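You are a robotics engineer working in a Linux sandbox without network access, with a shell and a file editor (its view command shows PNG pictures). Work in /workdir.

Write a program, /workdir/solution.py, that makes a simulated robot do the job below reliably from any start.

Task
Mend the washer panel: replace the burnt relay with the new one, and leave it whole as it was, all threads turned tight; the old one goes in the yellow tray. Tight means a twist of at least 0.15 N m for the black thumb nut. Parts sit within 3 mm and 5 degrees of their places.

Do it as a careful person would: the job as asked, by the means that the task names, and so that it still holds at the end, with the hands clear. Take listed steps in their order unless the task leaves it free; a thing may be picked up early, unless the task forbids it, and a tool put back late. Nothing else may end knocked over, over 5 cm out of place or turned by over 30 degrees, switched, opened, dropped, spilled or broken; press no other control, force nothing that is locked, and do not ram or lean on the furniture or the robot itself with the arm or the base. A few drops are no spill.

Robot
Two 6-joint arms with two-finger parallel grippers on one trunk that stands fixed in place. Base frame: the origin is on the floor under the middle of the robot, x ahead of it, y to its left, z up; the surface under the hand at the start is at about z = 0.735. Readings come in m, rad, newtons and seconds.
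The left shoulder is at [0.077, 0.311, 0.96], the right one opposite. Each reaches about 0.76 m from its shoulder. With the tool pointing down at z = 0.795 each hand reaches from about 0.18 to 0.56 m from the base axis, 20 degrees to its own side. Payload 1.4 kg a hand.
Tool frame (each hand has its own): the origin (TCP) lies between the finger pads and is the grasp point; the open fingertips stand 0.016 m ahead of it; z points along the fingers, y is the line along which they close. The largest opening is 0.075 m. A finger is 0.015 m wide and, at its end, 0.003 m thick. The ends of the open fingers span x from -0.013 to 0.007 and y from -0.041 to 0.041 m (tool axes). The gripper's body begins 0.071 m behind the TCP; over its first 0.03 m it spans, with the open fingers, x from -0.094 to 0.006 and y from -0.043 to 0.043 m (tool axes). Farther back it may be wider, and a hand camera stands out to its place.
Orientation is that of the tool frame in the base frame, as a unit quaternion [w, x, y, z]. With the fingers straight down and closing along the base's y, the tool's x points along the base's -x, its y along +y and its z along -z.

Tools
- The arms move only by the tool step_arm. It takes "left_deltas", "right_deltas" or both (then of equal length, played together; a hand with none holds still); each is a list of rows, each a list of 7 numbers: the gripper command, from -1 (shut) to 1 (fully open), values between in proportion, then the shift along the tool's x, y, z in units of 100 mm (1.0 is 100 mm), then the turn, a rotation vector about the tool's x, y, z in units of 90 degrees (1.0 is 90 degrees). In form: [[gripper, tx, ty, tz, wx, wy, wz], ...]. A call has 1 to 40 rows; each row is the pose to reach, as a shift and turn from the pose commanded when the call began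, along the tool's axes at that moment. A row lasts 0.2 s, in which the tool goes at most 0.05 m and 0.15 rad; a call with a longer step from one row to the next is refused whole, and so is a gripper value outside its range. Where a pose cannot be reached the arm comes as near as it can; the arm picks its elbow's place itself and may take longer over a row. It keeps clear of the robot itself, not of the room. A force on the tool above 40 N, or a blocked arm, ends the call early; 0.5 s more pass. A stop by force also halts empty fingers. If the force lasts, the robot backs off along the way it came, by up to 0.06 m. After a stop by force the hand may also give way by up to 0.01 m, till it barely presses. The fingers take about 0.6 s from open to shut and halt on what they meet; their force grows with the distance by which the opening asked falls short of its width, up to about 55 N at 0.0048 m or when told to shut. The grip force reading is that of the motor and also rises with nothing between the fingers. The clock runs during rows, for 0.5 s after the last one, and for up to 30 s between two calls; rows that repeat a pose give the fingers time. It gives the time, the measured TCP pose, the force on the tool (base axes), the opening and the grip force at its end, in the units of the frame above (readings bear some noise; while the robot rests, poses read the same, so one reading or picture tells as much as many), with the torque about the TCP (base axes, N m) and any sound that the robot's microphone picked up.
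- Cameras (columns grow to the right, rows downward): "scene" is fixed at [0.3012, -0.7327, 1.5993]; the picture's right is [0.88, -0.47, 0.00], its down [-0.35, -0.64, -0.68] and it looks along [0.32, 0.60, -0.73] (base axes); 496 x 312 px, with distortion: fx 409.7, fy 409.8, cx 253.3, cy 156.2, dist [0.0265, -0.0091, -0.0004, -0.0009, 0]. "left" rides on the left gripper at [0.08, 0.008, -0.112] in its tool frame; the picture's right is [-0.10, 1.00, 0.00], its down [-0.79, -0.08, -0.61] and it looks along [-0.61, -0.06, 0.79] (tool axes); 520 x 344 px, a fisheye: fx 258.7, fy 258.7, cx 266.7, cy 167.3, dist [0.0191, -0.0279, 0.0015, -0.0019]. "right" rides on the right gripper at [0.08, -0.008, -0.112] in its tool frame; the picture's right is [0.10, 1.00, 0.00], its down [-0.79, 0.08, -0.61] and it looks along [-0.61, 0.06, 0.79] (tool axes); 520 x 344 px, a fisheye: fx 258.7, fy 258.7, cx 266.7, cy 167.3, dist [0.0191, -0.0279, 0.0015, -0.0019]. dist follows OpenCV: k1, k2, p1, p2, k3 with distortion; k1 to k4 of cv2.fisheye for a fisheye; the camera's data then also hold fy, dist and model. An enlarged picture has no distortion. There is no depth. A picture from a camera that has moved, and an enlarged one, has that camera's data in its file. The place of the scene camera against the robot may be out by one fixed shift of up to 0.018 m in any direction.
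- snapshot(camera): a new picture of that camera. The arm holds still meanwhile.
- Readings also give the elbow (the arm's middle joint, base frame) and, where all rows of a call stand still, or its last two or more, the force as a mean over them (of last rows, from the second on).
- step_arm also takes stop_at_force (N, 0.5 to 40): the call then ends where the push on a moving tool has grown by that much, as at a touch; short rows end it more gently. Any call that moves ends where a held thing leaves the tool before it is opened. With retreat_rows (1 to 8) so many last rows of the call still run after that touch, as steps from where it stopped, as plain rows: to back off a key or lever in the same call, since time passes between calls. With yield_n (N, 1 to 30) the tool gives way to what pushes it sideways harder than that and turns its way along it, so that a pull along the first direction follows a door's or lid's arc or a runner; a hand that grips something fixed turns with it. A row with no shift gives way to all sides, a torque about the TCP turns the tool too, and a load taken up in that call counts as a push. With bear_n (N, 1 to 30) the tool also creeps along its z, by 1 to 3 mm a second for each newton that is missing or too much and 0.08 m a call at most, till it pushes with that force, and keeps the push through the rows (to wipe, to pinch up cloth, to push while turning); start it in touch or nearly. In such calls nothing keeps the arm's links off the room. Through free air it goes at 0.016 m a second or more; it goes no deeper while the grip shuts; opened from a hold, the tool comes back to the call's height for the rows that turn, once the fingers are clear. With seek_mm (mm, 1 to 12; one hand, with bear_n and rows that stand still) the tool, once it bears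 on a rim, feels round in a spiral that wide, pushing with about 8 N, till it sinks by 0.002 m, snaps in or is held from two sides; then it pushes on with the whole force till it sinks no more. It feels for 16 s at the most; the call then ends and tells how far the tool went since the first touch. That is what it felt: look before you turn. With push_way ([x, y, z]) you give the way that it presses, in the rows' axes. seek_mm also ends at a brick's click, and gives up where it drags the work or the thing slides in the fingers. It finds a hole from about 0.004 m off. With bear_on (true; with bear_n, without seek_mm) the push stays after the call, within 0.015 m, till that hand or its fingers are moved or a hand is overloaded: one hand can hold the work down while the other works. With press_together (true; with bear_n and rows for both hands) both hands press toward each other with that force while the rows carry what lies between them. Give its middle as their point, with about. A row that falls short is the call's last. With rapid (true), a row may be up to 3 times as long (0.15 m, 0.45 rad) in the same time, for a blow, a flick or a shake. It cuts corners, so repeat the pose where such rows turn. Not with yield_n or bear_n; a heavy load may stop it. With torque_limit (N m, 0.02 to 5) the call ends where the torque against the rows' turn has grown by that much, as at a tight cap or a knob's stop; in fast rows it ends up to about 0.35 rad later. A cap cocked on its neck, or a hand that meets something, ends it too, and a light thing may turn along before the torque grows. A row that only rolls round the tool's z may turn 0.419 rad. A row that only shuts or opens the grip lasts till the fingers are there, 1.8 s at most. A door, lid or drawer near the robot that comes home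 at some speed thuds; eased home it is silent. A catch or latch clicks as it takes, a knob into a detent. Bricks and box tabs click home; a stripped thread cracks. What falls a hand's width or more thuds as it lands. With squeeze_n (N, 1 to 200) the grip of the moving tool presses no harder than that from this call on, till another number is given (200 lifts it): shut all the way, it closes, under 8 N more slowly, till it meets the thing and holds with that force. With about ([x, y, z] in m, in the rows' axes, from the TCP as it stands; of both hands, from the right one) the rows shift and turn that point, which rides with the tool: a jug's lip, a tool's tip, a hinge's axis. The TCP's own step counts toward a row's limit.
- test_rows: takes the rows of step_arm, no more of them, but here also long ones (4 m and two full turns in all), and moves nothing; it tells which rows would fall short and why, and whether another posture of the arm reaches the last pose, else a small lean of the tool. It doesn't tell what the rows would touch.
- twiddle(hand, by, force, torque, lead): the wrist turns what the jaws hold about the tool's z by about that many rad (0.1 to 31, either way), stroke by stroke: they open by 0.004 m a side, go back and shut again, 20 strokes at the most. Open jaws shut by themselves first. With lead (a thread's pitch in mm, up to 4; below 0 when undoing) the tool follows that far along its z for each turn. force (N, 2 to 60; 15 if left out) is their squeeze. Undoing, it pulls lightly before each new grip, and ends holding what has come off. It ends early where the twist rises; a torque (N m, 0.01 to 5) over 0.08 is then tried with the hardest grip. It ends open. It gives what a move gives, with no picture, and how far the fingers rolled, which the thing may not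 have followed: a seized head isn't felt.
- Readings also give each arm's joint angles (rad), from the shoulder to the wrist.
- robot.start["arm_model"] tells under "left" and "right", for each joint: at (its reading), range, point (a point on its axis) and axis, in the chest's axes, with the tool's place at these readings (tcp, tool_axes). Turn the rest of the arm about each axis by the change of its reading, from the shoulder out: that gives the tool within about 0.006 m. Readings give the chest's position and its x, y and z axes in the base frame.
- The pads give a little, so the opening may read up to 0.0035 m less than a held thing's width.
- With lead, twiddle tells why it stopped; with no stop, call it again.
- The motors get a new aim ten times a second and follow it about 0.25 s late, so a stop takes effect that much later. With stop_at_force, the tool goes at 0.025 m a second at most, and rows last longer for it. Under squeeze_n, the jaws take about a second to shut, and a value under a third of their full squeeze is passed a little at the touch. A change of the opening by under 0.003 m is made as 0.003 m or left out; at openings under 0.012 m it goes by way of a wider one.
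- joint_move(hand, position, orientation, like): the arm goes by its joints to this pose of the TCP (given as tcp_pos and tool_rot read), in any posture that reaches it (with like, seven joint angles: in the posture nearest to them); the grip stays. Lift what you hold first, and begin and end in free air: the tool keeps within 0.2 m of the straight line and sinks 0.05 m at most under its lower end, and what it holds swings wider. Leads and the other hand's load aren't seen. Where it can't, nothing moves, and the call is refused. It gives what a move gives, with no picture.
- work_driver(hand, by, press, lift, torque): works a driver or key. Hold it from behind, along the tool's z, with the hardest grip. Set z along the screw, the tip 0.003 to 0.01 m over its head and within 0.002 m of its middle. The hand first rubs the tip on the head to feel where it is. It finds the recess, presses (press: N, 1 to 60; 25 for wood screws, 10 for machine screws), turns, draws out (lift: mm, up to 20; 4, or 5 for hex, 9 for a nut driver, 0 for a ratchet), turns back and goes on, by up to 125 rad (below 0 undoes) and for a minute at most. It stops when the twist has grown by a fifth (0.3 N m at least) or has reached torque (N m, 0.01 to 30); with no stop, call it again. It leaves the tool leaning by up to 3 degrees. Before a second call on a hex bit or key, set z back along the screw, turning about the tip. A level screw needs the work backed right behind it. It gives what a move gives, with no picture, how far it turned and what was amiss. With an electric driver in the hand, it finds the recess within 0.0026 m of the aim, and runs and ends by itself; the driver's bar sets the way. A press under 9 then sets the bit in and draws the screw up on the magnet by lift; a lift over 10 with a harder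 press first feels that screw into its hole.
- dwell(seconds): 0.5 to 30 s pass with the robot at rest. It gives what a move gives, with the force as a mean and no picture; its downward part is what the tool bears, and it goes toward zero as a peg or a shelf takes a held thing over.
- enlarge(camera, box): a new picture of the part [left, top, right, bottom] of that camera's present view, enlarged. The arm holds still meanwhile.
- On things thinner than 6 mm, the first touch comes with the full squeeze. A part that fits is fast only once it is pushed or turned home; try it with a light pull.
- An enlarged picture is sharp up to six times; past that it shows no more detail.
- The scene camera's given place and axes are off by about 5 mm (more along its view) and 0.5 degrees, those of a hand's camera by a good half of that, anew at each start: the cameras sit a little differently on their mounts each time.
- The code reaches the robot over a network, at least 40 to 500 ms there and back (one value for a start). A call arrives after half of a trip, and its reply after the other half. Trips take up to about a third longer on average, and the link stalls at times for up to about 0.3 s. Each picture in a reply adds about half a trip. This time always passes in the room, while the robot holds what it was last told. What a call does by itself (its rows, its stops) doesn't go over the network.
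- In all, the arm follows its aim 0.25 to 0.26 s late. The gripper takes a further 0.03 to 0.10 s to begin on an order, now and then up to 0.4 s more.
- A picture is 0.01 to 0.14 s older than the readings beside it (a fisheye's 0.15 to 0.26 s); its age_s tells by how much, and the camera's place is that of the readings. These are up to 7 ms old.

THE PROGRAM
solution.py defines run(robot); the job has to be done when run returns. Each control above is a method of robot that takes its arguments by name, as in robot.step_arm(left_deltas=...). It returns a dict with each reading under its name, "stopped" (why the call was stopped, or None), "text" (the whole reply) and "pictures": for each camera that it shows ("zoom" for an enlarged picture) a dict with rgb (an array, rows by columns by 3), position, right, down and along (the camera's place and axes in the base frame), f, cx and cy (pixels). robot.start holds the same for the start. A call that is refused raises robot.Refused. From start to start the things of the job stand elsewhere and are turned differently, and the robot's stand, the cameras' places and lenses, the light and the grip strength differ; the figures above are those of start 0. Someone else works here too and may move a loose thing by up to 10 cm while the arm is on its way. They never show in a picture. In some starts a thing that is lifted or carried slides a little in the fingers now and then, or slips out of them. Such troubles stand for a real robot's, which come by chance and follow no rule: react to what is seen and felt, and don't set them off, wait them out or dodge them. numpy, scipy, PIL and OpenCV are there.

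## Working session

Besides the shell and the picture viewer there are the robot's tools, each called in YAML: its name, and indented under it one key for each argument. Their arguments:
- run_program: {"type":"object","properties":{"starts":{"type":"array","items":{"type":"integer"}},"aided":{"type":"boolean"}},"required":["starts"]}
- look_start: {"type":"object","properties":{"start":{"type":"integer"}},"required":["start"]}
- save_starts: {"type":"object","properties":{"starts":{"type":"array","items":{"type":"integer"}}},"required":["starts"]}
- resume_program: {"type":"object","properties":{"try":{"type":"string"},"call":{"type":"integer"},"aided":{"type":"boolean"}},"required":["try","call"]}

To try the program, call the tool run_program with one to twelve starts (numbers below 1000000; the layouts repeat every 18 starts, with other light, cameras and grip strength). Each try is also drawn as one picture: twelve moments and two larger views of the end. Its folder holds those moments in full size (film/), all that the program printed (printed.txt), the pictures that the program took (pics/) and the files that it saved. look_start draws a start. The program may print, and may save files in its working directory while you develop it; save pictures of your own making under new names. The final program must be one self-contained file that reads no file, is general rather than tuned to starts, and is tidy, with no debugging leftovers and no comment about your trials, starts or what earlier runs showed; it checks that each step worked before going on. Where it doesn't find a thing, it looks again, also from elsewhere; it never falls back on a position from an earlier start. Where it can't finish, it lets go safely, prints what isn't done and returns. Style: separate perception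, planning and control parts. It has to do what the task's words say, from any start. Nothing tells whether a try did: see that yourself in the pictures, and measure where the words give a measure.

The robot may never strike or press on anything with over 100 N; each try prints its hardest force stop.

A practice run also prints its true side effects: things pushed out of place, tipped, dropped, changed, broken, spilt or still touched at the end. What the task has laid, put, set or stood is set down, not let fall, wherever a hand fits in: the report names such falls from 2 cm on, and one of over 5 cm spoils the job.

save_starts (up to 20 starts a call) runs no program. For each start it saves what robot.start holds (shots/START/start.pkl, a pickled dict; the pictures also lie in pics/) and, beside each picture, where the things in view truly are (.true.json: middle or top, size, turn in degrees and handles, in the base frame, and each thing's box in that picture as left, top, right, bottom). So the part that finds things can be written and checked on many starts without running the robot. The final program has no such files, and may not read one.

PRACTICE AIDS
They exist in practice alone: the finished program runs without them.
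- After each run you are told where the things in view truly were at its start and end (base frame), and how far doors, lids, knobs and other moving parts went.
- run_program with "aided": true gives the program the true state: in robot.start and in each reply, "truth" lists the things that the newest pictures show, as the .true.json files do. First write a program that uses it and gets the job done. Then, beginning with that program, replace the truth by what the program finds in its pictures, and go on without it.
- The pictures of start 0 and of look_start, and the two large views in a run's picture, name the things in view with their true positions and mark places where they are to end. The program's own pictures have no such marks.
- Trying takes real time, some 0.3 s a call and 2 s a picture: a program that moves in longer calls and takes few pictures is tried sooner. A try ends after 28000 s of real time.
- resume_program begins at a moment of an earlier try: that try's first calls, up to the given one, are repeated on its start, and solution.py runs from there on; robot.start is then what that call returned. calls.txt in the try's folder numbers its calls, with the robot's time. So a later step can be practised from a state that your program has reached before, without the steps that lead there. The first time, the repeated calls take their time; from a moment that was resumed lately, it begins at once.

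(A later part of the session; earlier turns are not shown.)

```bash
cd /workdir; cat src/i_job.py
```

```text
# ======================================================================================
# The job
# ======================================================================================

TURNS, THREAD = 6, 6 * MM          # of a nut, from tight to free
PARKING = {'right nut': (-0.125, -0.245), 'knob': (-0.125, -0.185), 'fascia': (-0.14, 0),
           'burnt relay': (-0.062, -0.01), 'left nut': (-0.125, 0.182), 'hood': (-0.125, 0.24),
           'new relay': (-0.125, 0.24)}
HOLDS = {'knob': [(6, 16, 45), (6, 28, 45)],              # where the second hand holds the panel down, in mm
         'burnt relay': [(8, -3, 38.7)], 'new relay': [(8, -3, 38.7)]}
ATTEMPTS = 5


class Job:
    def __init__(self, robot):
        self.robot, self.hands = robot, Hands(robot)
        self.scene, self.left, self.right = self.hands.scene, self.hands.left, self.hands.right

    def steps(self):
        scene = self.scene
        return [('find the panel and the parts', self.survey),
                ('stand the new relay on its pins', self.stand_up, scene.new_relay),
                ('pull the knob off', self.remove, scene.knob),
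                ('undo the right nut', self.undo, scene.right_nut),
                ('undo the left nut', self.undo, scene.left_nut),
                ('lift the fascia off', self.remove, scene.fascia),
                ('lift the hood off', self.remove, scene.hood),
                ('pull the burnt relay out', self.remove, scene.old_relay),
                ('put the burnt relay in the tray', self.scrap, scene.old_relay),
                ('plug the new relay in', self.fit, scene.new_relay),
                ('put the hood back', self.fit, scene.hood),
                ('put the fascia back', self.fit, scene.fascia),
                ('do the left nut up', self.fasten, scene.left_nut),
                ('do the right nut up', self.fasten, scene.right_nut),
                ('push the knob on', self.fit, scene.knob),
                ('draw the hands back', self.withdraw)]

    # ---- who takes what, and how

    def arms_for(self, part):
        """The hands that may handle a part, the one on its side of the panel first."""
        y = carry(inverse(self.left.calibration.foot()), self.scene.seat(part)[:3, 3])[1] \
            if part is self.scene.fascia else part.home[1, 3]
        return [self.left, self.right] if y > 0 else [self.right, self.left]

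    def yaws_for(self, part):
        """The hand's yaws against a part with which the fingers have room at its seat."""
        def yaws(arm):
            if part is self.scene.fascia:
                return [90 * DEG if arm is self.right else -90 * DEG]
            return [0.0] if part.period else None

        return yaws

    def parking(self, part, yaws=(0,)):
        """Poses at which a part may be set down, in the order of preference. The fascia's room is kept free."""
        kept = [] if part is self.scene.fascia else placed(FASCIA, upright([*PARKING['fascia'], 0]))
        return free_spots(part, PARKING[part.name], yaws, BOARD + kept + self.scene.solids([part]))

    def handy(self, arms, part, spots, goals, yaws, leans=LEANS):
        """Those of some spots from which one of the hands could bring a part to a goal."""
        obstacles, trial = BOARD + self.scene.solids([part]), copy.copy(part)
        return [trial.pose for trial.pose in spots
                if any(plan_grip(arm, trial, goals, yaws and yaws(arm), obstacles, leans) for arm in arms)]

    def move(self, arms, part, spots):
        """Stand a part at one of some spots, among the first few if that can be done; False if none can be reached."""
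        for count in (6, 20, len(spots)):
            arm = self.hands.take(arms, part, lambda: spots[:count])
            if arm is not None:
                self.hands.set_down(arm, part, spots)
                return True
        return False

    def fetch(self, arms, part, goals, yaws=None):
        """Take a part with a hand that can bring it to a goal, first moving it to a handier place if need be."""
        for _ in range(3):
            arm = self.hands.take(arms, part, goals, yaws)
            if arm is not None:
                return arm
            spots = self.parking(part, np.array([0, 25, -25, 50, -50]) * DEG)
            if not self.move(arms, part, self.handy(arms, part, spots[:40], goals(), yaws)) \
                    and not self.move(arms, part, spots):
                break
        raise Trouble(f'the {part.name} is out of reach')

    # ---- the steps

    def survey(self):
        self.hands.survey()
        self.hands.find(self.right, self.scene.tray, np.array([0, -0.255, 0]))
        self.hands.find(self.left, self.scene.new_relay, np.array([-0.03, 0.25, 0]))

    def stand_up(self, part):
        """Tip a part that lies on another face till it stands, first turning it to where a hand can do that."""
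        hands, arms = self.hands, self.arms_for(part)

        def yaws(_):
            return [np.pi, 0]

        def spots():
            return self.parking(part, np.array([-90, 90, -120, 120, -60, 60]) * DEG)[:30]

        def tipped():
            return [spot @ resting(part.solids, rotation([0, -min(angle, part.tip), 0]))
                    for angle in TIPPING for spot in spots()]

        for _ in range(6):
            if part.standing:
                return
            arm = hands.take(arms, part, tipped, yaws, leans=STEEP_LEANS)
            if arm is not None:
                hands.set_down(arm, part, tipped())
                hands.find(arm, part, part.pose[:3, 3])
            elif not self.move(arms, part, self.handy(arms[:1], part, spots(), tipped(), yaws, STEEP_LEANS)):
                break
        raise Trouble(f'the {part.name} cannot be stood up')

    def remove(self, part):
        """Take a part off the panel and stand it on the mat."""
        hands = self.hands
        holds = [carry(self.scene.housing.pose, np.array(place) * MM) for place in HOLDS.get(part.name, ())]
        yaws = self.yaws_for(part) if part.fitted else None
        arm = hands.take(self.arms_for(part), part, lambda: self.parking(part), yaws, holds)
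        if arm is None:
            raise Trouble(f'the {part.name} is out of reach')
        if part.fitted:
            hands.lift_out(arm, part)
        hands.set_down(arm, part, self.parking(part))

    def undo(self, nut):
        """Turn a nut till it is seen to have risen by its thread's length, and take it off."""
        hands, arm, risen = self.hands, self.arms_for(nut)[0], THREAD
        for turns in (TURNS + 1, 4) if nut.fitted else ():
            hands.spin(arm, nut, turns, 45)
            nut.pose = shifted(self.scene.seat(nut), UP * THREAD)
            arm.rise(0.025)
            offset = hands.offset(arm, nut)
            risen = THREAD if offset is None else offset[2]
            if risen > 0.8 * THREAD:
                break
        if risen < 0.6 * THREAD:
            raise Trouble(f'the {nut.name} does not come undone')
        self.remove(nut)

    def scrap(self, relay):
        """Stand the burnt relay in the tray."""
        hands, tray = self.hands, self.scene.tray

        def goals():
            place = carry(tray.pose, UP * 3 * MM)
            return [upright(place, yaw_of(relay.where()) + turn * DEG) for turn in (0, 20, -20, 45, -45)]

        def inside():
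            return np.abs(carry(inverse(tray.pose), relay.pose[:3, 3])[:2]).max() < 0.032

        if inside() and hands.sight(self.right, relay) and inside():
            return
        arm = self.fetch([self.right, self.left], relay, goals)
        for _ in range(4):
            before = tray.pose[:3, 3]
            targets = [at_height(goal, 0.05) @ inverse(relay.pose) for goal in goals()]
            hands.travel(arm, next(filter(arm.reaches, targets), targets[0]))
            if not hands.sight(arm, tray):
                hands.find(arm, tray, before)
            elif np.linalg.norm(tray.pose[:3, 3] - before) < 0.015:
                hands.set_down(arm, relay, goals())
                if hands.sight(arm, relay) and inside():
                    return
                break
        raise Trouble('the burnt relay is not in the tray')

    def bring(self, part):
        """Take a part from where it stands and let it down into its seat; the hand that holds it."""
        def goals():
            if not part.standing:
                raise Trouble(f'the {part.name} lies on another face')
            return [self.scene.seat(part)]

        self.stand_up(part)
        arm = self.fetch(self.arms_for(part), part, goals, self.yaws_for(part))
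        part.fitted = False
        self.hands.insert(arm, part)
        return arm

    def fit(self, part):
        """Put a part in its place on the panel, and see that it sits there."""
        hands, scene = self.hands, self.scene
        if part.fast:
            self.remove(part)
        arm = self.bring(part)
        if part.name in HOLDS:
            part.fast = hands.push_home(arm, part)
            if not part.fast:
                raise Trouble(f'the {part.name} does not snap in')
        part.fitted = True
        hands.let_go(arm, part, scene.seat(part))
        offset = hands.offset(arm, part)
        if offset is None or abs(offset[2]) > 2.5 * MM or np.linalg.norm(offset[3:5]) > 4 * DEG:
            raise Trouble(f'the {part.name} is not seen in its seat')

    def fasten(self, nut):
        """Set a nut on its stud and turn it till it is down and tight."""
        hands, arm, turns = self.hands, self.arms_for(nut)[0], TURNS + 0.3
        if not nut.fitted:
            holder = self.bring(nut)
            nut.fitted = True
            hands.let_go(holder, nut, shifted(self.scene.seat(nut), UP * THREAD))
        for _ in range(3):
            hands.spin(arm, nut, -turns, 20)
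            tight = hands.tighten(arm, nut)
            nut.pose = self.scene.seat(nut)
            arm.rise(0.025)
            offset = hands.offset(arm, nut)
            if tight and offset is not None and offset[2] < 2.5 * MM:
                return
            if not tight and offset is None:
                hands.seek(arm, nut)
                break
            turns = 2 if offset is None else max(1, TURNS * offset[2] / THREAD)
        raise Trouble(f'the {nut.name} is not tight')

    def withdraw(self):
        for arm in (self.left, self.right):
            self.hands.rest(arm)

    # ---- when a step fails

    def empty_hands(self):
        self.hands.recover()
        for part in self.scene.parts:
            if part.hand:
                part.fitted = False
                self.hands.set_down(part.hand, part, self.parking(part, (0, yaw_of(part.where()))))

    def succeeds(self, action, *arguments):
        try:
            action(*arguments)
        except (Trouble, self.robot.Refused, np.linalg.LinAlgError) as trouble:
            print(f'Trouble: {trouble}')
            return False
        return True

    def attempt(self, action, *arguments):
        """Try a step a few times, each time from empty hands."""
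        for _ in range(ATTEMPTS):
            if self.succeeds(action, *arguments):
                return True
            if not any(self.succeeds(self.empty_hands) for _ in range(3)):
                break
        return False


def run(robot):
    job = Job(robot)
    steps = job.steps()
    for done, (_, *step) in enumerate(steps):
        if not job.attempt(*step):
            job.succeeds(job.hands.give_up)
            job.succeeds(job.withdraw)
            print('Not done: ' + '; '.join(name for name, *_ in steps[done:]) + '.')
            return
    print('The panel is mended.')
```

```bash
cd /workdir; cat src/d_scene.py
```

```text
# ======================================================================================
# Perception: what is where
# ======================================================================================

FLAT = [0.002, 0.002, 0.0005, 0.002, 0.002, 0.05]        # how far a matched pose may stray: of a part on a level face,
ASKEW = [0.006, 0.006, 0.008, 0.15, 0.15, 0.05]          # and of one that has fallen across something


class Part:
    """A loose thing. Its pose is in the board's frame, or in the tool's while a hand holds it.

    It looks the same after a turn by period, and the fingertips take it at the height hold.
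    Home is its seat in the housing. Let down there from the height clear, it first meets the
    seat at the height mouth, and it has gone in once it is lower than depth. Lengths are given in mm.
    It is fitted while it is in its seat, and fast while a push fit holds it there.
    Once it has fallen, it may lie in any of its rests, which its marks tell apart.
    """

    def __init__(self, name, shape, period, hold=0, squeeze=0, home=None, clear=0, mouth=0, depth=0,
                 rests=(), marks=None):
        self.name, self.shape, self.symmetry, self.squeeze, self.marks = name, shape, period, squeeze, marks
        self.handle, self.clear, self.mouth, self.depth = UP * hold * MM, clear * MM, mouth * MM, depth * MM
        self.rests = [STANDING] + [resting(shape, rotation([0, tip * DEG, 0]) @ rotation(UP * roll * DEG))
                                   for tip, roll in rests]
        self.pose = self.home = None if home is None else upright(np.array(home) * MM)
        self.fitted, self.fast, self.fallen = home is not None, False, False
        self.hand = None
        self.lay(STANDING)

    def lay(self, rest):
        """Take the part to rest on a certain face. Its pose is then that of its shape so turned."""
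        self.rest, self.solids, self.tip = rest, placed(self.shape, rest), np.arccos(np.clip(rest[2, 2], -1, 1))
        self.hold = min(carry(rest, self.handle)[2], self.handle[2])
        self.size = np.ptp(np.vstack([solid.points for solid in self.solids]), axis=0)
        self.period = self.symmetry or 2 * np.pi * (np.sin(self.tip) > 0.1)

    @property
    def standing(self):
        return np.allclose(self.rest, STANDING)

    def where(self):
        return self.hand.tool @ self.pose if self.hand else self.pose


class View:
    """Pictures from one pose of a hand camera."""

    def __init__(self, arm, pictures):
        self.arm, self.pictures = arm, pictures

    @property
    def board(self):
        """The board's frame in the camera's."""
        return self.arm.mount @ inverse(self.arm.tool)

    @property
    def up(self):
        return self.board[:3, 2]


class Scene:
    def __init__(self, arms):
        self.arms = arms
        self.housing = Part('housing', HOUSING, 2 * np.pi, home=(0, 0, 0))
        self.fascia = Part('fascia', FASCIA, 2 * np.pi, 8, 35, (0, 0, 21), 66, 36, 22.5)
        self.knob = Part('knob', KNOB, 0, 7, 50, (0, SHAFT_Y, 45), 69, 57, 48.5, KNOB_RESTS,
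                         functools.partial(opening_marks, BORE, 18 * MM, False))
        self.left_nut, self.right_nut = (Part(name, NUT, 0, 7, 30, (0, y, 45), 69, 57, 54, NUT_RESTS,
                                              functools.partial(opening_marks, BORE, 14 * MM, True))
                                         for name, y in (('left nut', STUD_Y), ('right nut', -STUD_Y)))
        self.hood = Part('hood', HOOD, np.pi, 11, 18, (0, SOCKET_Y, 17), 45, 24.5, 18.5, BOX_RESTS,
                         functools.partial(opening_marks, HOOD_MOUTH, 23 * MM, False))
        relay = np.pi, 10, 50, (0, SOCKET_Y, 19), 36, 24, 21.3
        self.old_relay = Part('burnt relay', OLD_RELAY, *relay, BOX_RESTS[1:2])
        self.new_relay = Part('new relay', NEW_RELAY, *relay, BOX_RESTS, relay_marks)
        self.new_relay.pose, self.new_relay.fitted = None, False
        self.knob.fast = self.old_relay.fast = True
        self.tray = Part('tray', TRAY, np.pi)
        self.parts = [self.housing, self.fascia, self.knob, self.left_nut, self.right_nut, self.hood,
                      self.old_relay, self.new_relay, self.tray]

    def seat(self, part):
        return self.housing.pose @ part.home

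    def solids(self, without=()):
        """The solids of the parts whose poses are known."""
        return [solid for part in self.parts if part not in without and part.pose is not None
                for solid in placed(part.solids, part.where())]

    def backdrop(self, view, without=(), board=BOARD):
        """The hands, the board and all parts but some, in the camera's frame."""
        hands = [solid for arm in self.arms for solid in placed(gripper(arm.opening), arm.tool)]
        return placed(hands + board + self.solids(without), view.board)

    def bases(self, part):
        """The broad solids that a loose part may stand on, each with the height of its top."""
        solids = BOARD + [base.solids[0].moved(base.where()) for base in (self.housing, self.fascia, self.tray)
                          if base is not part and base.pose is not None]
        return [(solid, solid.points[:, 2].max()) for solid in solids]

    def floor(self, place, part):
        """The height of what a loose part would stand on at a place."""
        return max([0.0] + [top for solid, top in self.bases(part) if solid.distance(np.r_[place[:2], top]) < 1e-6])

    def lose(self, part):
        """A part has fallen; the search for it will begin below where it was."""
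        part.fitted, part.fallen = False, True
        part.pose = upright([*part.pose[:2, 3], self.floor(part.pose[:3, 3], part)], yaw_of(part.pose))

    # ---- where the hand is

    def look(self, arm, aim, halves):
        """Take pictures about a place and learn from them where the hand is."""
        arm.settle()
        aim = carry(arm.mount @ inverse(arm.tool), aim)
        view = View(arm, [arm.picture(aim, half) for half in halves])
        view.placed = self.place_hand(view)
        return view

    def panel(self):
        """The housing has some play in its nest, and the fascia on its pins."""
        return [self.housing] + [self.fascia] * self.fascia.fitted

    def match_board(self, view, guess, place, turn, reaches, step=7.0):
        """Match the board and the panel on it, from a guess that may be off by so much."""
        panel = self.panel()
        return fit_shape(view.pictures, BOARD, guess, self.backdrop(view, panel, []), view.up, [place] * 3 + [turn] * 3,
                         reaches, view.arm.tool, step, [placed(part.solids, part.home) for part in panel])

    def place_hand(self, view):
        place, turn = view.arm.calibration.doubt()
        best = self.match_board(view, view.board, 3 * place, 3 * turn, (10, 6, 4, 3))
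        if best.share < 0.7:
            marks = BOARD + [solid for part in self.panel() for solid in placed(part.solids, part.home)]
            tilt, roll = np.arange(-9, 9.1, 0.75) * DEG, np.arange(-8, 8.1, 2) * DEG
            guesses = sweep(view.pictures[0], marks, [view.board], self.backdrop(view, self.panel(), []), view.up,
                            pose(None, [0, 0.03, -0.06]), [0, 0, 0, tilt, tilt, roll], keep=4)
            other = self.best_of(view, guesses)
            if other.share > max(0.6, best.share + 0.1) and other.count > 150:
                best = other
                view.arm.calibration.loosen()
        return self.adopt(view, best)

    def best_of(self, view, guesses):
        """The best match of the board from rough guesses."""
        wide, matches = View(view.arm, view.pictures[:1]), []
        for guess in guesses:
            rough = self.match_board(wide, guess, 0.02, 0.1, (16, 12, 8, 6), 10)
            matches.append(self.match_board(view, rough.pose, 0.01, 0.05, (7, 4, 3)))
        return max(matches, key=lambda match: match.share * np.sqrt(match.count))

    def adopt(self, view, match):
        """Correct the poses of the hand and the panel by a match of the board, if it is a good one."""
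        if match.share < 0.55 or match.count < 100:
            return False
        arm, before = view.arm, self.housing.pose
        seen, spread = inverse(match.pose) @ arm.mount, match.spread[:6, :6]
        axes = np.kron(np.eye(2), seen[:3, :3])
        arm.calibration.learn(seen, axes @ spread @ axes.T)
        slides = match.slides + match.spread[6:, :6] @ np.linalg.solve(spread, axes.T @ gap(seen, arm.tool))
        for part, slide in zip(self.panel(), slid(slides)):
            part.pose = slide @ part.home
        for part in self.parts:
            if part.fitted and part not in self.panel():
                part.pose = self.housing.pose @ inverse(before) @ part.pose
        return True

    def find_board(self, arm, aim):
        """Find the panel with nothing but a rough idea of where the board lies."""
        arm.settle()
        view = View(arm, [arm.picture(carry(arm.mount @ inverse(arm.tool), aim), 165)])
        yaws, shifts = np.arange(-12, 12.1, 3) * DEG, np.array([0, -10, 10, -20, 20, -35, 35]) * MM
        for spot in self.candidates(self.fascia, view, np.zeros(3), 0.3, yaws, 3, 0.021, self.parts):
            trial, before = spot @ inverse(self.fascia.pose), arm.calibration.base
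            arm.calibration.base = inverse(trial) @ before
            match = self.best_of(view, [view.board @ pose(None, [0, y, 0]) for y in shifts])
            if match.share > 0.65 and match.count > 200:
                return self.adopt(view, match)
            arm.calibration.base = before
        return False

    @staticmethod
    def mount_camera(arm):
        """Find the fingers in the picture, to know just where the camera sits on the hand."""
        picture = arm.picture(arm.mount[:3, 3], 85)
        solids, shifts = gripper(arm.opening), np.arange(-9, 9.1, 1) * MM
        guess = sweep(picture, solids, [arm.mount], [], UP, pose(), [shifts, shifts, shifts[::2], 0, 0, 0], step=5)[0]
        match = fit_shape([picture], solids, guess, [], UP, [0.005] * 3 + [0.002, 0.0005, 0.004], step=3)
        if match.share > 0.6:
            arm.mount = match.pose
        return match.share > 0.6

    # ---- where a part is

    def measure(self, part, view, T, freedom, reaches=(10, 6, 4, 3)):
        """Match a part near the pose T; the result is in the board's frame."""
        board = view.board
        match = fit_shape(view.pictures[::-1], part.solids, board @ T, self.backdrop(view, [part]), view.up,
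                          freedom, reaches, step=4.0)
        match.pose = inverse(board) @ match.pose
        return match

    def refit(self, part, view, freedom):
        """Correct the pose of a held part, which may have slid in the fingers."""
        match = self.measure(part, view, part.where(), freedom)
        if match.share < 0.75:
            board, slides = view.board, np.arange(-9, 9.1, 1.5) * MM
            guess = sweep(view.pictures[-1], part.solids, [board @ part.where()], self.backdrop(view, [part]), view.up,
                          board @ part.hand.tool, [slides, 0, slides, 0, np.arange(-20, 21, 2.5) * DEG, 0], blur=4)[0]
            other = self.measure(part, view, inverse(board) @ guess, freedom)
            match = other if other.share > match.share + 0.15 else match
        if match.share > 0.5 and match.count > 15:
            part.pose = inverse(part.hand.tool) @ match.pose

    def offset(self, part, view):
        """How far a part on the panel is from its seat, as a nudge; None if it is not seen there."""
        seat, matches = self.seat(part), []
        for rise in (0, 3 * MM, 6 * MM):
            matches.append(self.measure(part, view, shifted(seat, UP * rise),
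                                        [0.6 * MM, 0.6 * MM, 3 * MM, 0.03, 0.03, 0.02 if part.period else 1e-5]))
        best = max(matches, key=lambda match: match.share)
        return gap(best.pose, seat) if best.share > 0.5 and best.count > 15 else None

    def candidates(self, part, view, centre, radius, yaws, keep, floor, without):
        """Poses at which a patch of the part's colour and outline shows that nothing else accounts for."""
        picture, others = view.pictures[0], self.backdrop(view, without)
        cell, body = max(1.2 * MM, part.size[1] / 100), part.solids[0]
        marks = np.arange(-radius, radius, cell)
        xs, ys = np.meshgrid(centre[0] + marks, centre[1] + marks, indexing='ij')
        grid = np.stack([xs, ys, np.full_like(xs, floor + part.size[2])], -1)
        points = carry(view.board, grid)
        pixels = picture.pixels(points)
        shown = ((pixels > 0) & (pixels < picture.size - 1)).all(2) & (points[..., 2] > 0.03)
        seen = picture.colours(pixels) * white_balance(picture, others, view.up)
        if body.shiny:
            score = circles(seen, 0.47 * part.size[1] / cell) * shown
            turn = np.full(score.shape, yaws[0])
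        else:
            _, which, normal = cast(others, picture.rays(pixels.reshape(-1, 2)))
            usual = likeness(seen, shade(others, which, normal, view.up).reshape(seen.shape))
            alike = shown * likeness(seen, body.colour)
            score, turn = blobs(np.float32(alike / (alike + cv2.dilate(usual, np.ones((3, 3))) + 0.2)),
                                body.points[:, :2] / cell, yaws)
        return [upright(grid[at] - UP * part.size[2], turn[at]) for at in peaks(score, keep)]

    def spot(self, part, view, centre, radius):
        """Find a loose part within a radius of a place."""
        floor, gains = self.floor(centre, part), white_balance(view.pictures[0], self.backdrop(view), view.up)
        yaws = (0 if part.pose is None else yaw_of(part.pose)) + np.arange(-90, 90, 5) * DEG * (part.period > 0)
        mark, best = 0.65, None
        for T in self.candidates(part, view, centre, radius + part.size[1], np.unique(yaws), 4, floor, [part]):
            aim = carry(view.board @ T, UP * part.size[2] / 2)
            half = int(view.arm.camera_data['f'] * (part.size[1] * 0.7 + 0.012) / np.linalg.norm(aim))
            close = View(view.arm, [view.arm.picture(aim, max(half, 35))] if half < 130 else view.pictures[:1])
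            worth, rest, T = self.read_rest(part, close, T)
            if worth > mark and self.colour_fits(part, close, T, rest, gains) and self.has_room(part, T @ rest):
                mark, best = worth, (rest, T if part.fallen else upright(T[:3, 3], yaw_of(T)))
            if mark > 0.78:
                break
        if best is not None:
            part.lay(best[0])
            part.pose = best[1]
        return best is not None

    def has_room(self, part, T):
        """Whether a part's shape at T keeps out of all else."""
        points = carry(T, part.shape[0].frame())
        return all(np.mean(solid.distance(points) < -4 * MM) < 0.05 for solid in self.solids([part]))

    def footings(self, part, view, T):
        """The poses in which a part shows about where it would at T, on whatever lies there."""
        sight = T[:3, 3] + UP * part.size[2] - inverse(view.board)[:3, 3]
        heights = {0.0} | {top for _, top in self.bases(part)}
        poses = [shifted(T, sight * (height - T[2, 3]) / sight[2]) for height in heights]
        return [P for P in poses if any(abs(self.floor(P[:3, 3] + 0.01 * level(k * np.pi / 2), part) - P[2, 3]) < 1e-6
                                        for k in range(4))] or [T]

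    def credit(self, part, match):
        """The share of a match. It counts for less if little shows, or if the part hovers, is sunk in or leans."""
        hovers = abs(match.pose[2, 3] - self.floor(match.pose[:3, 3], part)) > 3 * MM
        return match.share * min(1, match.count / 65) - 0.15 * (hovers or match.pose[2, 2] < np.cos(2 * DEG))

    def stand(self, part, view, T):
        """The best match of a loose part that shows about where it would at T."""
        picture, board, others = view.pictures[0], view.board, self.backdrop(view, [part])
        distance = np.linalg.norm(carry(board @ T, UP * part.size[2]))
        blur, small = max(2.5, MM * picture.f / distance), part.size[1] < FULL_OPENING
        across, along = (np.arange(-count, count + 1) * 1.5 * MM for count in ((9, 9) if small else (16, 45)))
        turns = np.arange(-part.period / 2, part.period / 2, 15 * DEG) if part.period and small else [0]
        matches = []
        for start in board @ self.footings(part, view, T):
            guesses = sweep(picture, part.solids, [start @ upright([0, 0, 0], turn) for turn in turns], others, view.up,
                            start, [across, along, 0, 0, 0, np.array([0, -5, 5]) * DEG if part.period else 0],
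                            keep=3, step=2 * blur, blur=blur)
            freedom = [0.004, 0.004, 0.0005, 0.002, 0.002, 0.1 if part.period else 1e-5]
            matches += [self.measure(part, view, inverse(board) @ guess, freedom, (14, 9, 6, 5)) for guess in guesses]
        return max(matches, key=lambda match: self.credit(part, match))

    def colour_fits(self, part, view, T, rest, gains):
        """Whether what shows of a part at T has its colour, in the light or in the shade."""
        picture, body = view.pictures[0], part.shape[0].moved(rest)
        top = body.frame() * [1, 1, 0]
        points = carry(view.board @ T, np.vstack([top * s + UP * body.points[:, 2].max() for s in (0.4, 0.6, 0.8)]))
        pixels = picture.pixels(points)
        shown = cast(self.backdrop(view, [part]), picture.rays(pixels))[0] > points[:, 2]
        if body.shiny or not shown.any():
            return body.shiny
        seen = picture.colours(pixels[None])[0][shown] * gains
        return np.median(np.maximum(likeness(seen, body.colour), likeness(seen, 0.7 * body.colour))) > 0.1

    @staticmethod
    def same_way_round(part, T):
        """Of a part's two look-alike poses, the one nearer to its last."""
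        flip = part.period > 0 and part.pose is not None and abs(yaw_of(inverse(part.pose) @ T)) > np.pi / 2
        return T @ upright([0, 0, 0], np.pi * flip)

    def guesses(self, part, view, T):
        """The poses that a part which shows about T may have in its present rest."""
        guess = self.same_way_round(part, self.stand(part, view, T).pose)
        if part is self.new_relay and part.standing:
            legible, printed = read_print(view.pictures[0], view.board @ guess, np.arange(0, 360, 6) * DEG, 70)
            if legible > 0.65:
                return self.footings(part, view, inverse(view.board) @ printed)
        turns = np.arange(4) * np.pi / 2 if part.period and part.size[1] < FULL_OPENING else [0]
        return [guess @ upright([0, 0, 0], turn) for turn in turns]

    def read_rest(self, part, view, T):
        """Tell how a part lies by its outline and its marks: the worth of the best reading, its rest and its pose."""
        others, before, found = self.backdrop(view, [part]), part.rest, []
        rests = sorted(part.rests, key=lambda rest: not np.allclose(rest, before))
        for rest in rests if part.fallen or part is self.new_relay else rests[:1]:
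            part.lay(rest)
            for guess, freedom in itertools.product(self.guesses(part, view, T), [FLAT] + [ASKEW] * part.fallen):
                match = self.measure(part, view, guess, freedom[:5] + [freedom[5] if part.period else 1e-5], (8, 6, 5))
                marks = part.marks(view.pictures[0], view.board @ match.pose @ rest, others) if part.marks else 0
                worth = self.credit(part, match) + 0.8 * marks + 0.05 * (not found)
                found.append((worth * (match.share > 0.6 or marks > 0.3), rest, match.pose))
            worth, rest, best = max(found, key=lambda entry: entry[0])
            if worth > 1.1:
                break
        part.lay(before)
        return worth, rest, best
```

```bash
cd /workdir; cat src/f_plan.py; cat dev/job.py; cat tools/dev.sh tools/build.sh
```

```text
# ======================================================================================
# Planning: poses, forces and clearance
# ======================================================================================

TIP = np.array([0.0, 0.0, 0.016])
LEANS = np.array([15, 20, 25, 30, 10, 36, 43, 50]) * DEG        # in the order of preference
STEEP_LEANS = np.array([45, -37]) * DEG                         # from one to the other, a lying part is tipped up
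TIPPING = np.array([82, 76]) * DEG                              # so far tipped, it rocks on onto its next face
HEAD_ROOM = 0.05 * UP
MAT_END = 0.315                  # m to either side within which parts may be set down
EASY_BEND = 0.85                 # rad; with a straighter elbow the hand is hard to place
MOST_BEND = 2.7                  # rad; with the elbow folded farther the hand comes near the robot itself
MOST_FORCE = 36.5                # N; past these three limits the robot takes the arm for blocked
MOST_GIVE = 0.135                # m by which a command lies beyond the tool
MOST_LAG = 0.162                 # rad by which the shoulder trails its command


def aimed(place, yaw, lean, toward=None, point=TIP):
    """The tool pointing down, turned by yaw, then leant to point toward a bearing, with its point at a place."""
    toward = yaw if toward is None else toward
    R = rotation(lean * level(toward - np.pi / 2)) @ rotation(UP * yaw) @ np.diag([-1.0, 1, -1])
    return pose(R, np.array(place) - R @ point)


def apart(one, other):
    """The least distance between two sets of balls."""
    return (np.linalg.norm(one[0][:, None] - other[0], axis=2) - one[1][:, None] - other[1]).min()


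def fingers_clear(T, grip, solids, margin):
    """Whether the open fingers keep off the bench and the solids, and would shut on none of them."""
    points = carry(T, np.vstack([solid.frame() for solid in gripper(grip.opening)[2:]]))
    swept = carry(T, TIP + [(x, side * y, 0) for x in (-5 * MM, 0, 6 * MM) for side in (-1, 1)
                            for y in np.arange(grip.width / 2, grip.opening / 2, MM)])
    return points[:, 2].min() > margin and all(solid.distance(points).min() > margin
                                               and solid.distance(swept).min() > -0.5 * MM for solid in solids)


def hand_clear(T, solids):
    """Whether the camera and the finger rail keep off the bench and what stands on it."""
    centres, radii = carry(T, JUTTING_BALLS[:, :3]), JUTTING_BALLS[:, 3]
    return (centres[:, 2] > radii).all() and all((solid.distance(centres) > radii + 0.004).all() for solid in solids)


def safe_height(start, end, radius, solids):
    """The top of what stands near a straight way."""
    low, high = np.minimum(start, end)[:2] - radius, np.maximum(start, end)[:2] + radius
    return max([0.0] + [solid.points[:, 2].max() for solid in solids
                        if (solid.points[:, :2].max(0) > low).all() and (solid.points[:, :2].min(0) < high).all()])


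def travel_height(tool, target, point, radius, solids):
    """How high a point of the tool has to go for all within a radius of it, and the hand, to pass over the solids."""
    start, end = carry(tool, point), carry(target, point)
    heights = [safe_height(start, end, radius, solids)]
    for *centre, size in JUTTING_BALLS:
        a, b = carry(tool, centre), carry(target, centre)
        heights.append(safe_height(a, b, size + 0.03, solids) + size - min(a[2] - start[2], b[2] - end[2]))
    return max(heights) + 0.02


def lookout(arm, place, distance=0.19):
    """A pose from which the camera has a place and its surroundings in view."""
    for nearer, lean in itertools.product((0, 0.04, 0.08, 0.14, -0.04, -0.08), np.array([10, 20, 30]) * DEG):
        yaw = arm.bearing_of(place)
        T = aimed(place - nearer * level(yaw), yaw / 2, lean, point=distance * UP)
        if arm.reaches(T):
            return T
    return None


class Grip:
    """The tool's pose in a part's frame, the part's width there, and the opening that goes round it."""

    def __init__(self, tool, width):
        self.tool, self.width = tool, width
        self.opening = min(FULL_OPENING, width + 0.018)


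def plan_grip(arm, part, goals, yaws, obstacles, leans=LEANS):
    """The best grip that the arm can take where the part is and at one of the goals, or None.

    The hand leans only about the line along which it closes, so the part stays upright.
    """
    def bend(T, grip, margin):
        tool = T @ grip.tool
        low = hand_clear(tool, obstacles) and arm.bend(tool)
        return low and fingers_clear(tool, grip, obstacles, margin) and min(low, arm.bend(shifted(tool, HEAD_ROOM)))

    if yaws is None:
        turns = np.arange(4) * 90 * DEG if part.period else np.arange(-180, 180, 15) * DEG
        yaws = sorted(turns, key=lambda yaw: abs(wrap(yaw + yaw_of(part.pose) - arm.bearing_of(part.pose[:3, 3]))))
    offsets = (0, 0.015, 0.03) if part.size[1] > FULL_OPENING else (0,)
    for (margin, higher), yaw in itertools.product(np.array([(2, 0), (-1.5, 0), (-1.5, 3.5)]) * MM, yaws):
        width, best, mark = part.size[1] if abs(np.cos(yaw)) > 0.5 else part.size[0], None, -1.0
        for lean, offset in itertools.product(leans, offsets) if width < FULL_OPENING else ():
            grip = Grip(aimed((part.hold + higher) * UP - offset * level(yaw), yaw, lean), width)
            cost = 0.7 * abs(lean - leans[0]) + 7 * offset
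            here = EASY_BEND - cost > mark and bend(part.pose, grip, margin)
            there = here and next(filter(None, (bend(T, grip, margin) for T in goals)), 0)
            if there and min(here, there, EASY_BEND) - cost > mark:
                best, mark = grip, min(here, there, EASY_BEND) - cost
        if best is not None:
            return best
    return None


def plan_stroke(arm, centre):
    """The tool's pose about a nut's centre in mid stroke, and how far it can swing to either side."""
    best, mark = None, -1.0
    for swing, lean in itertools.product(np.array([75, 62, 50, 35]) * DEG, LEANS[:4]):
        T = aimed(np.zeros(3), arm.bearing_of(centre), lean)
        bend = min(arm.bend(upright(centre + rise * UP, angle) @ T)
                   for angle in (-swing, 0, swing) for rise in (0, 0.03))
        worth = min(bend, EASY_BEND) - 0.5 * lean + 0.35 * swing
        if bend and worth > mark:
            best, mark = (T, swing), worth
    if best is None:
        raise Trouble('no way to turn the nut')
    return best


def plan_force(arm, q, point, wanted, give=MOST_GIVE):
    """A force with up to the wanted upward part (below 0: downward) that the soft arm can exert.

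    Slanting it toward the line from the shoulder takes load off the joints, so it is
    slanted as little as will do.
    """
    T, J = arm.calibration.forward(q)
    bearing, best = arm.bearing_of(T[:3, 3]), np.zeros(3)
    for slant, share in [(0, 0), *itertools.product((0.08, 0.16, 0.24, 0.32, 0.4), (0, 0.5, 1))]:
        way = np.sign(wanted) * (UP - slant * level(share * bearing))
        lag = arm.bearing(q, way, point)
        force = way * min(abs(wanted), give / np.linalg.norm(J[:3] @ lag), MOST_LAG / abs(lag[1]),
                          MOST_FORCE / np.linalg.norm(way))
        if abs(force[2]) > abs(best[2]) + 0.3:
            best = force
    return best


def plan_helper(helper, places, puller, q_pull, width):
    """The pose in which the helper's shut fingers hold the panel down best beside the pulling hand."""
    pull = plan_force(puller, q_pull, TIP, MOST_FORCE)
    sprung = [puller.calibration.balls(q_pull + puller.bearing(q_pull, pull * s, TIP), width) for s in (0, 0.3, 0.6, 1)]
    side, best, mark = puller.outward, None, 0.0
    for place, yaw, lean, toward in itertools.product(places, (-40, -15, 15), (8, 15, 22, 29), (0, 30, 60)):
        bearing = helper.bearing_of(place)
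        T = aimed(place, bearing + side * yaw * DEG, lean * DEG, bearing + side * toward * DEG)
        q = helper.solve(T)
        if q is None or not helper.reaches(shifted(T, 0.02 * UP)):
            continue
        push = plan_force(helper, q, TIP, -MOST_FORCE)
        worth = (-push[2] - 0.3 * abs(push[1]) - 0.1 * abs(push[0])) * (0.135 + side * place[1])
        if worth > mark:
            room = min(apart(helper.calibration.balls(q, 0), balls) for balls in sprung)
            aim_room = apart(helper.calibration.balls(q + helper.bearing(q, push, TIP), 0), sprung[0])
            worth *= np.interp(min(room, aim_room), [0.007, 0.0139, 0.014], [0, 0.6, 1])
            if worth > mark:
                best, mark = T, worth
    if best is None:
        raise Trouble('no room for a second hand on the panel')
    return best


def free_spots(part, place, yaws, others):
    """Poses, nearest to a place first, at which a part has level room for itself and the fingers."""
    spots, outline = [], np.vstack([solid.frame() for solid in part.solids])
    for dx, dy in sorted(itertools.product((0, -0.04, -0.08, -0.14), (0, 0.03, -0.03, 0.06, -0.06, 0.1, -0.1)),
                         key=lambda shift: np.hypot(2 * shift[0], shift[1])):
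        centre = np.array([place[0] + dx, place[1] + dy, 0])
        height = safe_height(centre, centre, 0, others)
        for yaw in yaws if height < 0.01 and abs(centre[1]) < MAT_END else ():
            T = upright(centre + UP * height, yaw)
            points = carry(T, outline)
            if safe_height(points.min(0), points.max(0), 0.022, others) == height:
                spots.append(T)
    return spots
from core import *
import core,traceback
def _off(r,a,k,pre):
    if not pre: print('     offset',a[1].name,None if r[0] is None else mm(r[0]),f's={LASTM[0].share:.2f}',true_pose(a[1].name,a[1].pose[:3,3]))
core._wrap(Scene,'offset',_off)
def _say(name):
    def post(r,a,k,pre):
        if not pre:
            p=[x for x in a if isinstance(x,Part)];arm=[x for x in a if isinstance(x,Arm)]
            print(f' [{SPY[0].n}] {name}',p[0].name if p else '',r[0] if isinstance(r[0],(bool,np.bool_)) else '',*(['o',arm[0].opening] if arm else []),*(['F',arm[0].force] if name=='press' else []),*([mm(p[0].where()[:3,3]),true_pose(p[0].name,p[0].where()[:3,3])] if p and p[0].pose is not None else []),flush=True)
    core._wrap(Hands,name,post)
for n in('close','pull','lift_out','let_go','lower','push_home','tighten','press','spin'): _say(n)
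def succeeds(self,action,*arguments):
    try: action(*arguments)
    except (Trouble,self.robot.Refused) as t:
        print(f'!!! [{SPY[0].n}] Trouble: {t} in',[f.name for f in traceback.extract_tb(t.__traceback__) if f.name!='g'][1:],flush=True)
        TROUBLES.append(t);dump(self.hands,f't{len(TROUBLES)}');save(SPY[0])
        if len(TROUBLES)>=LIMIT[0]: raise SystemExit
        return False
    return True
TROUBLES=[];LIMIT=[7]
Job.succeeds=succeeds
def drive(robot,ck=None,first=0,last=99,pre=None):
    job=Job.__new__(Job);real=sys.stdout;sys.stdout=open('dev.txt','w');end='CRASH';i=-1
    if ck: H=load(robot,ck)
    else:
        spy=Spy(robot);H=Hands(spy);attach(robot,H,0)
    job.robot=robot;job.hands=H;job.scene,job.left,job.right=H.scene,H.left,H.right
    try:
        if pre: pre(job)
        for i,(name,*step) in list(enumerate(job.steps()))[first:last+1]:
            print('######',i,name,flush=True)
            if not job.attempt(*step): end='FAILED';break
            dump(H,str(i+1))
        else: end='DONE'
    except SystemExit: end='GAVE UP'
    finally:
        save(SPY[0]);print(end);sys.stdout.close();sys.stdout=real;print(end,'step',i,[str(t) for t in TROUBLES])
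#!/bin/bash
# freeze the present source so that edits during a run do no harm
cd /workdir; printf "import sys;sys.path.insert(0,'/workdir/dev')\nfrom job import *\ndef run(robot): drive(robot$1)\n" > solution.py
#!/bin/bash
cd /workdir
python3 - <<'P'
import glob
open('solution.py','w').write('\n\n\n'.join(open(f).read().strip('\n') for f in sorted(glob.glob('src/[a-z]_*.py')))+'\n')
P
python3 -m py_compile solution.py && wc solution.py
```

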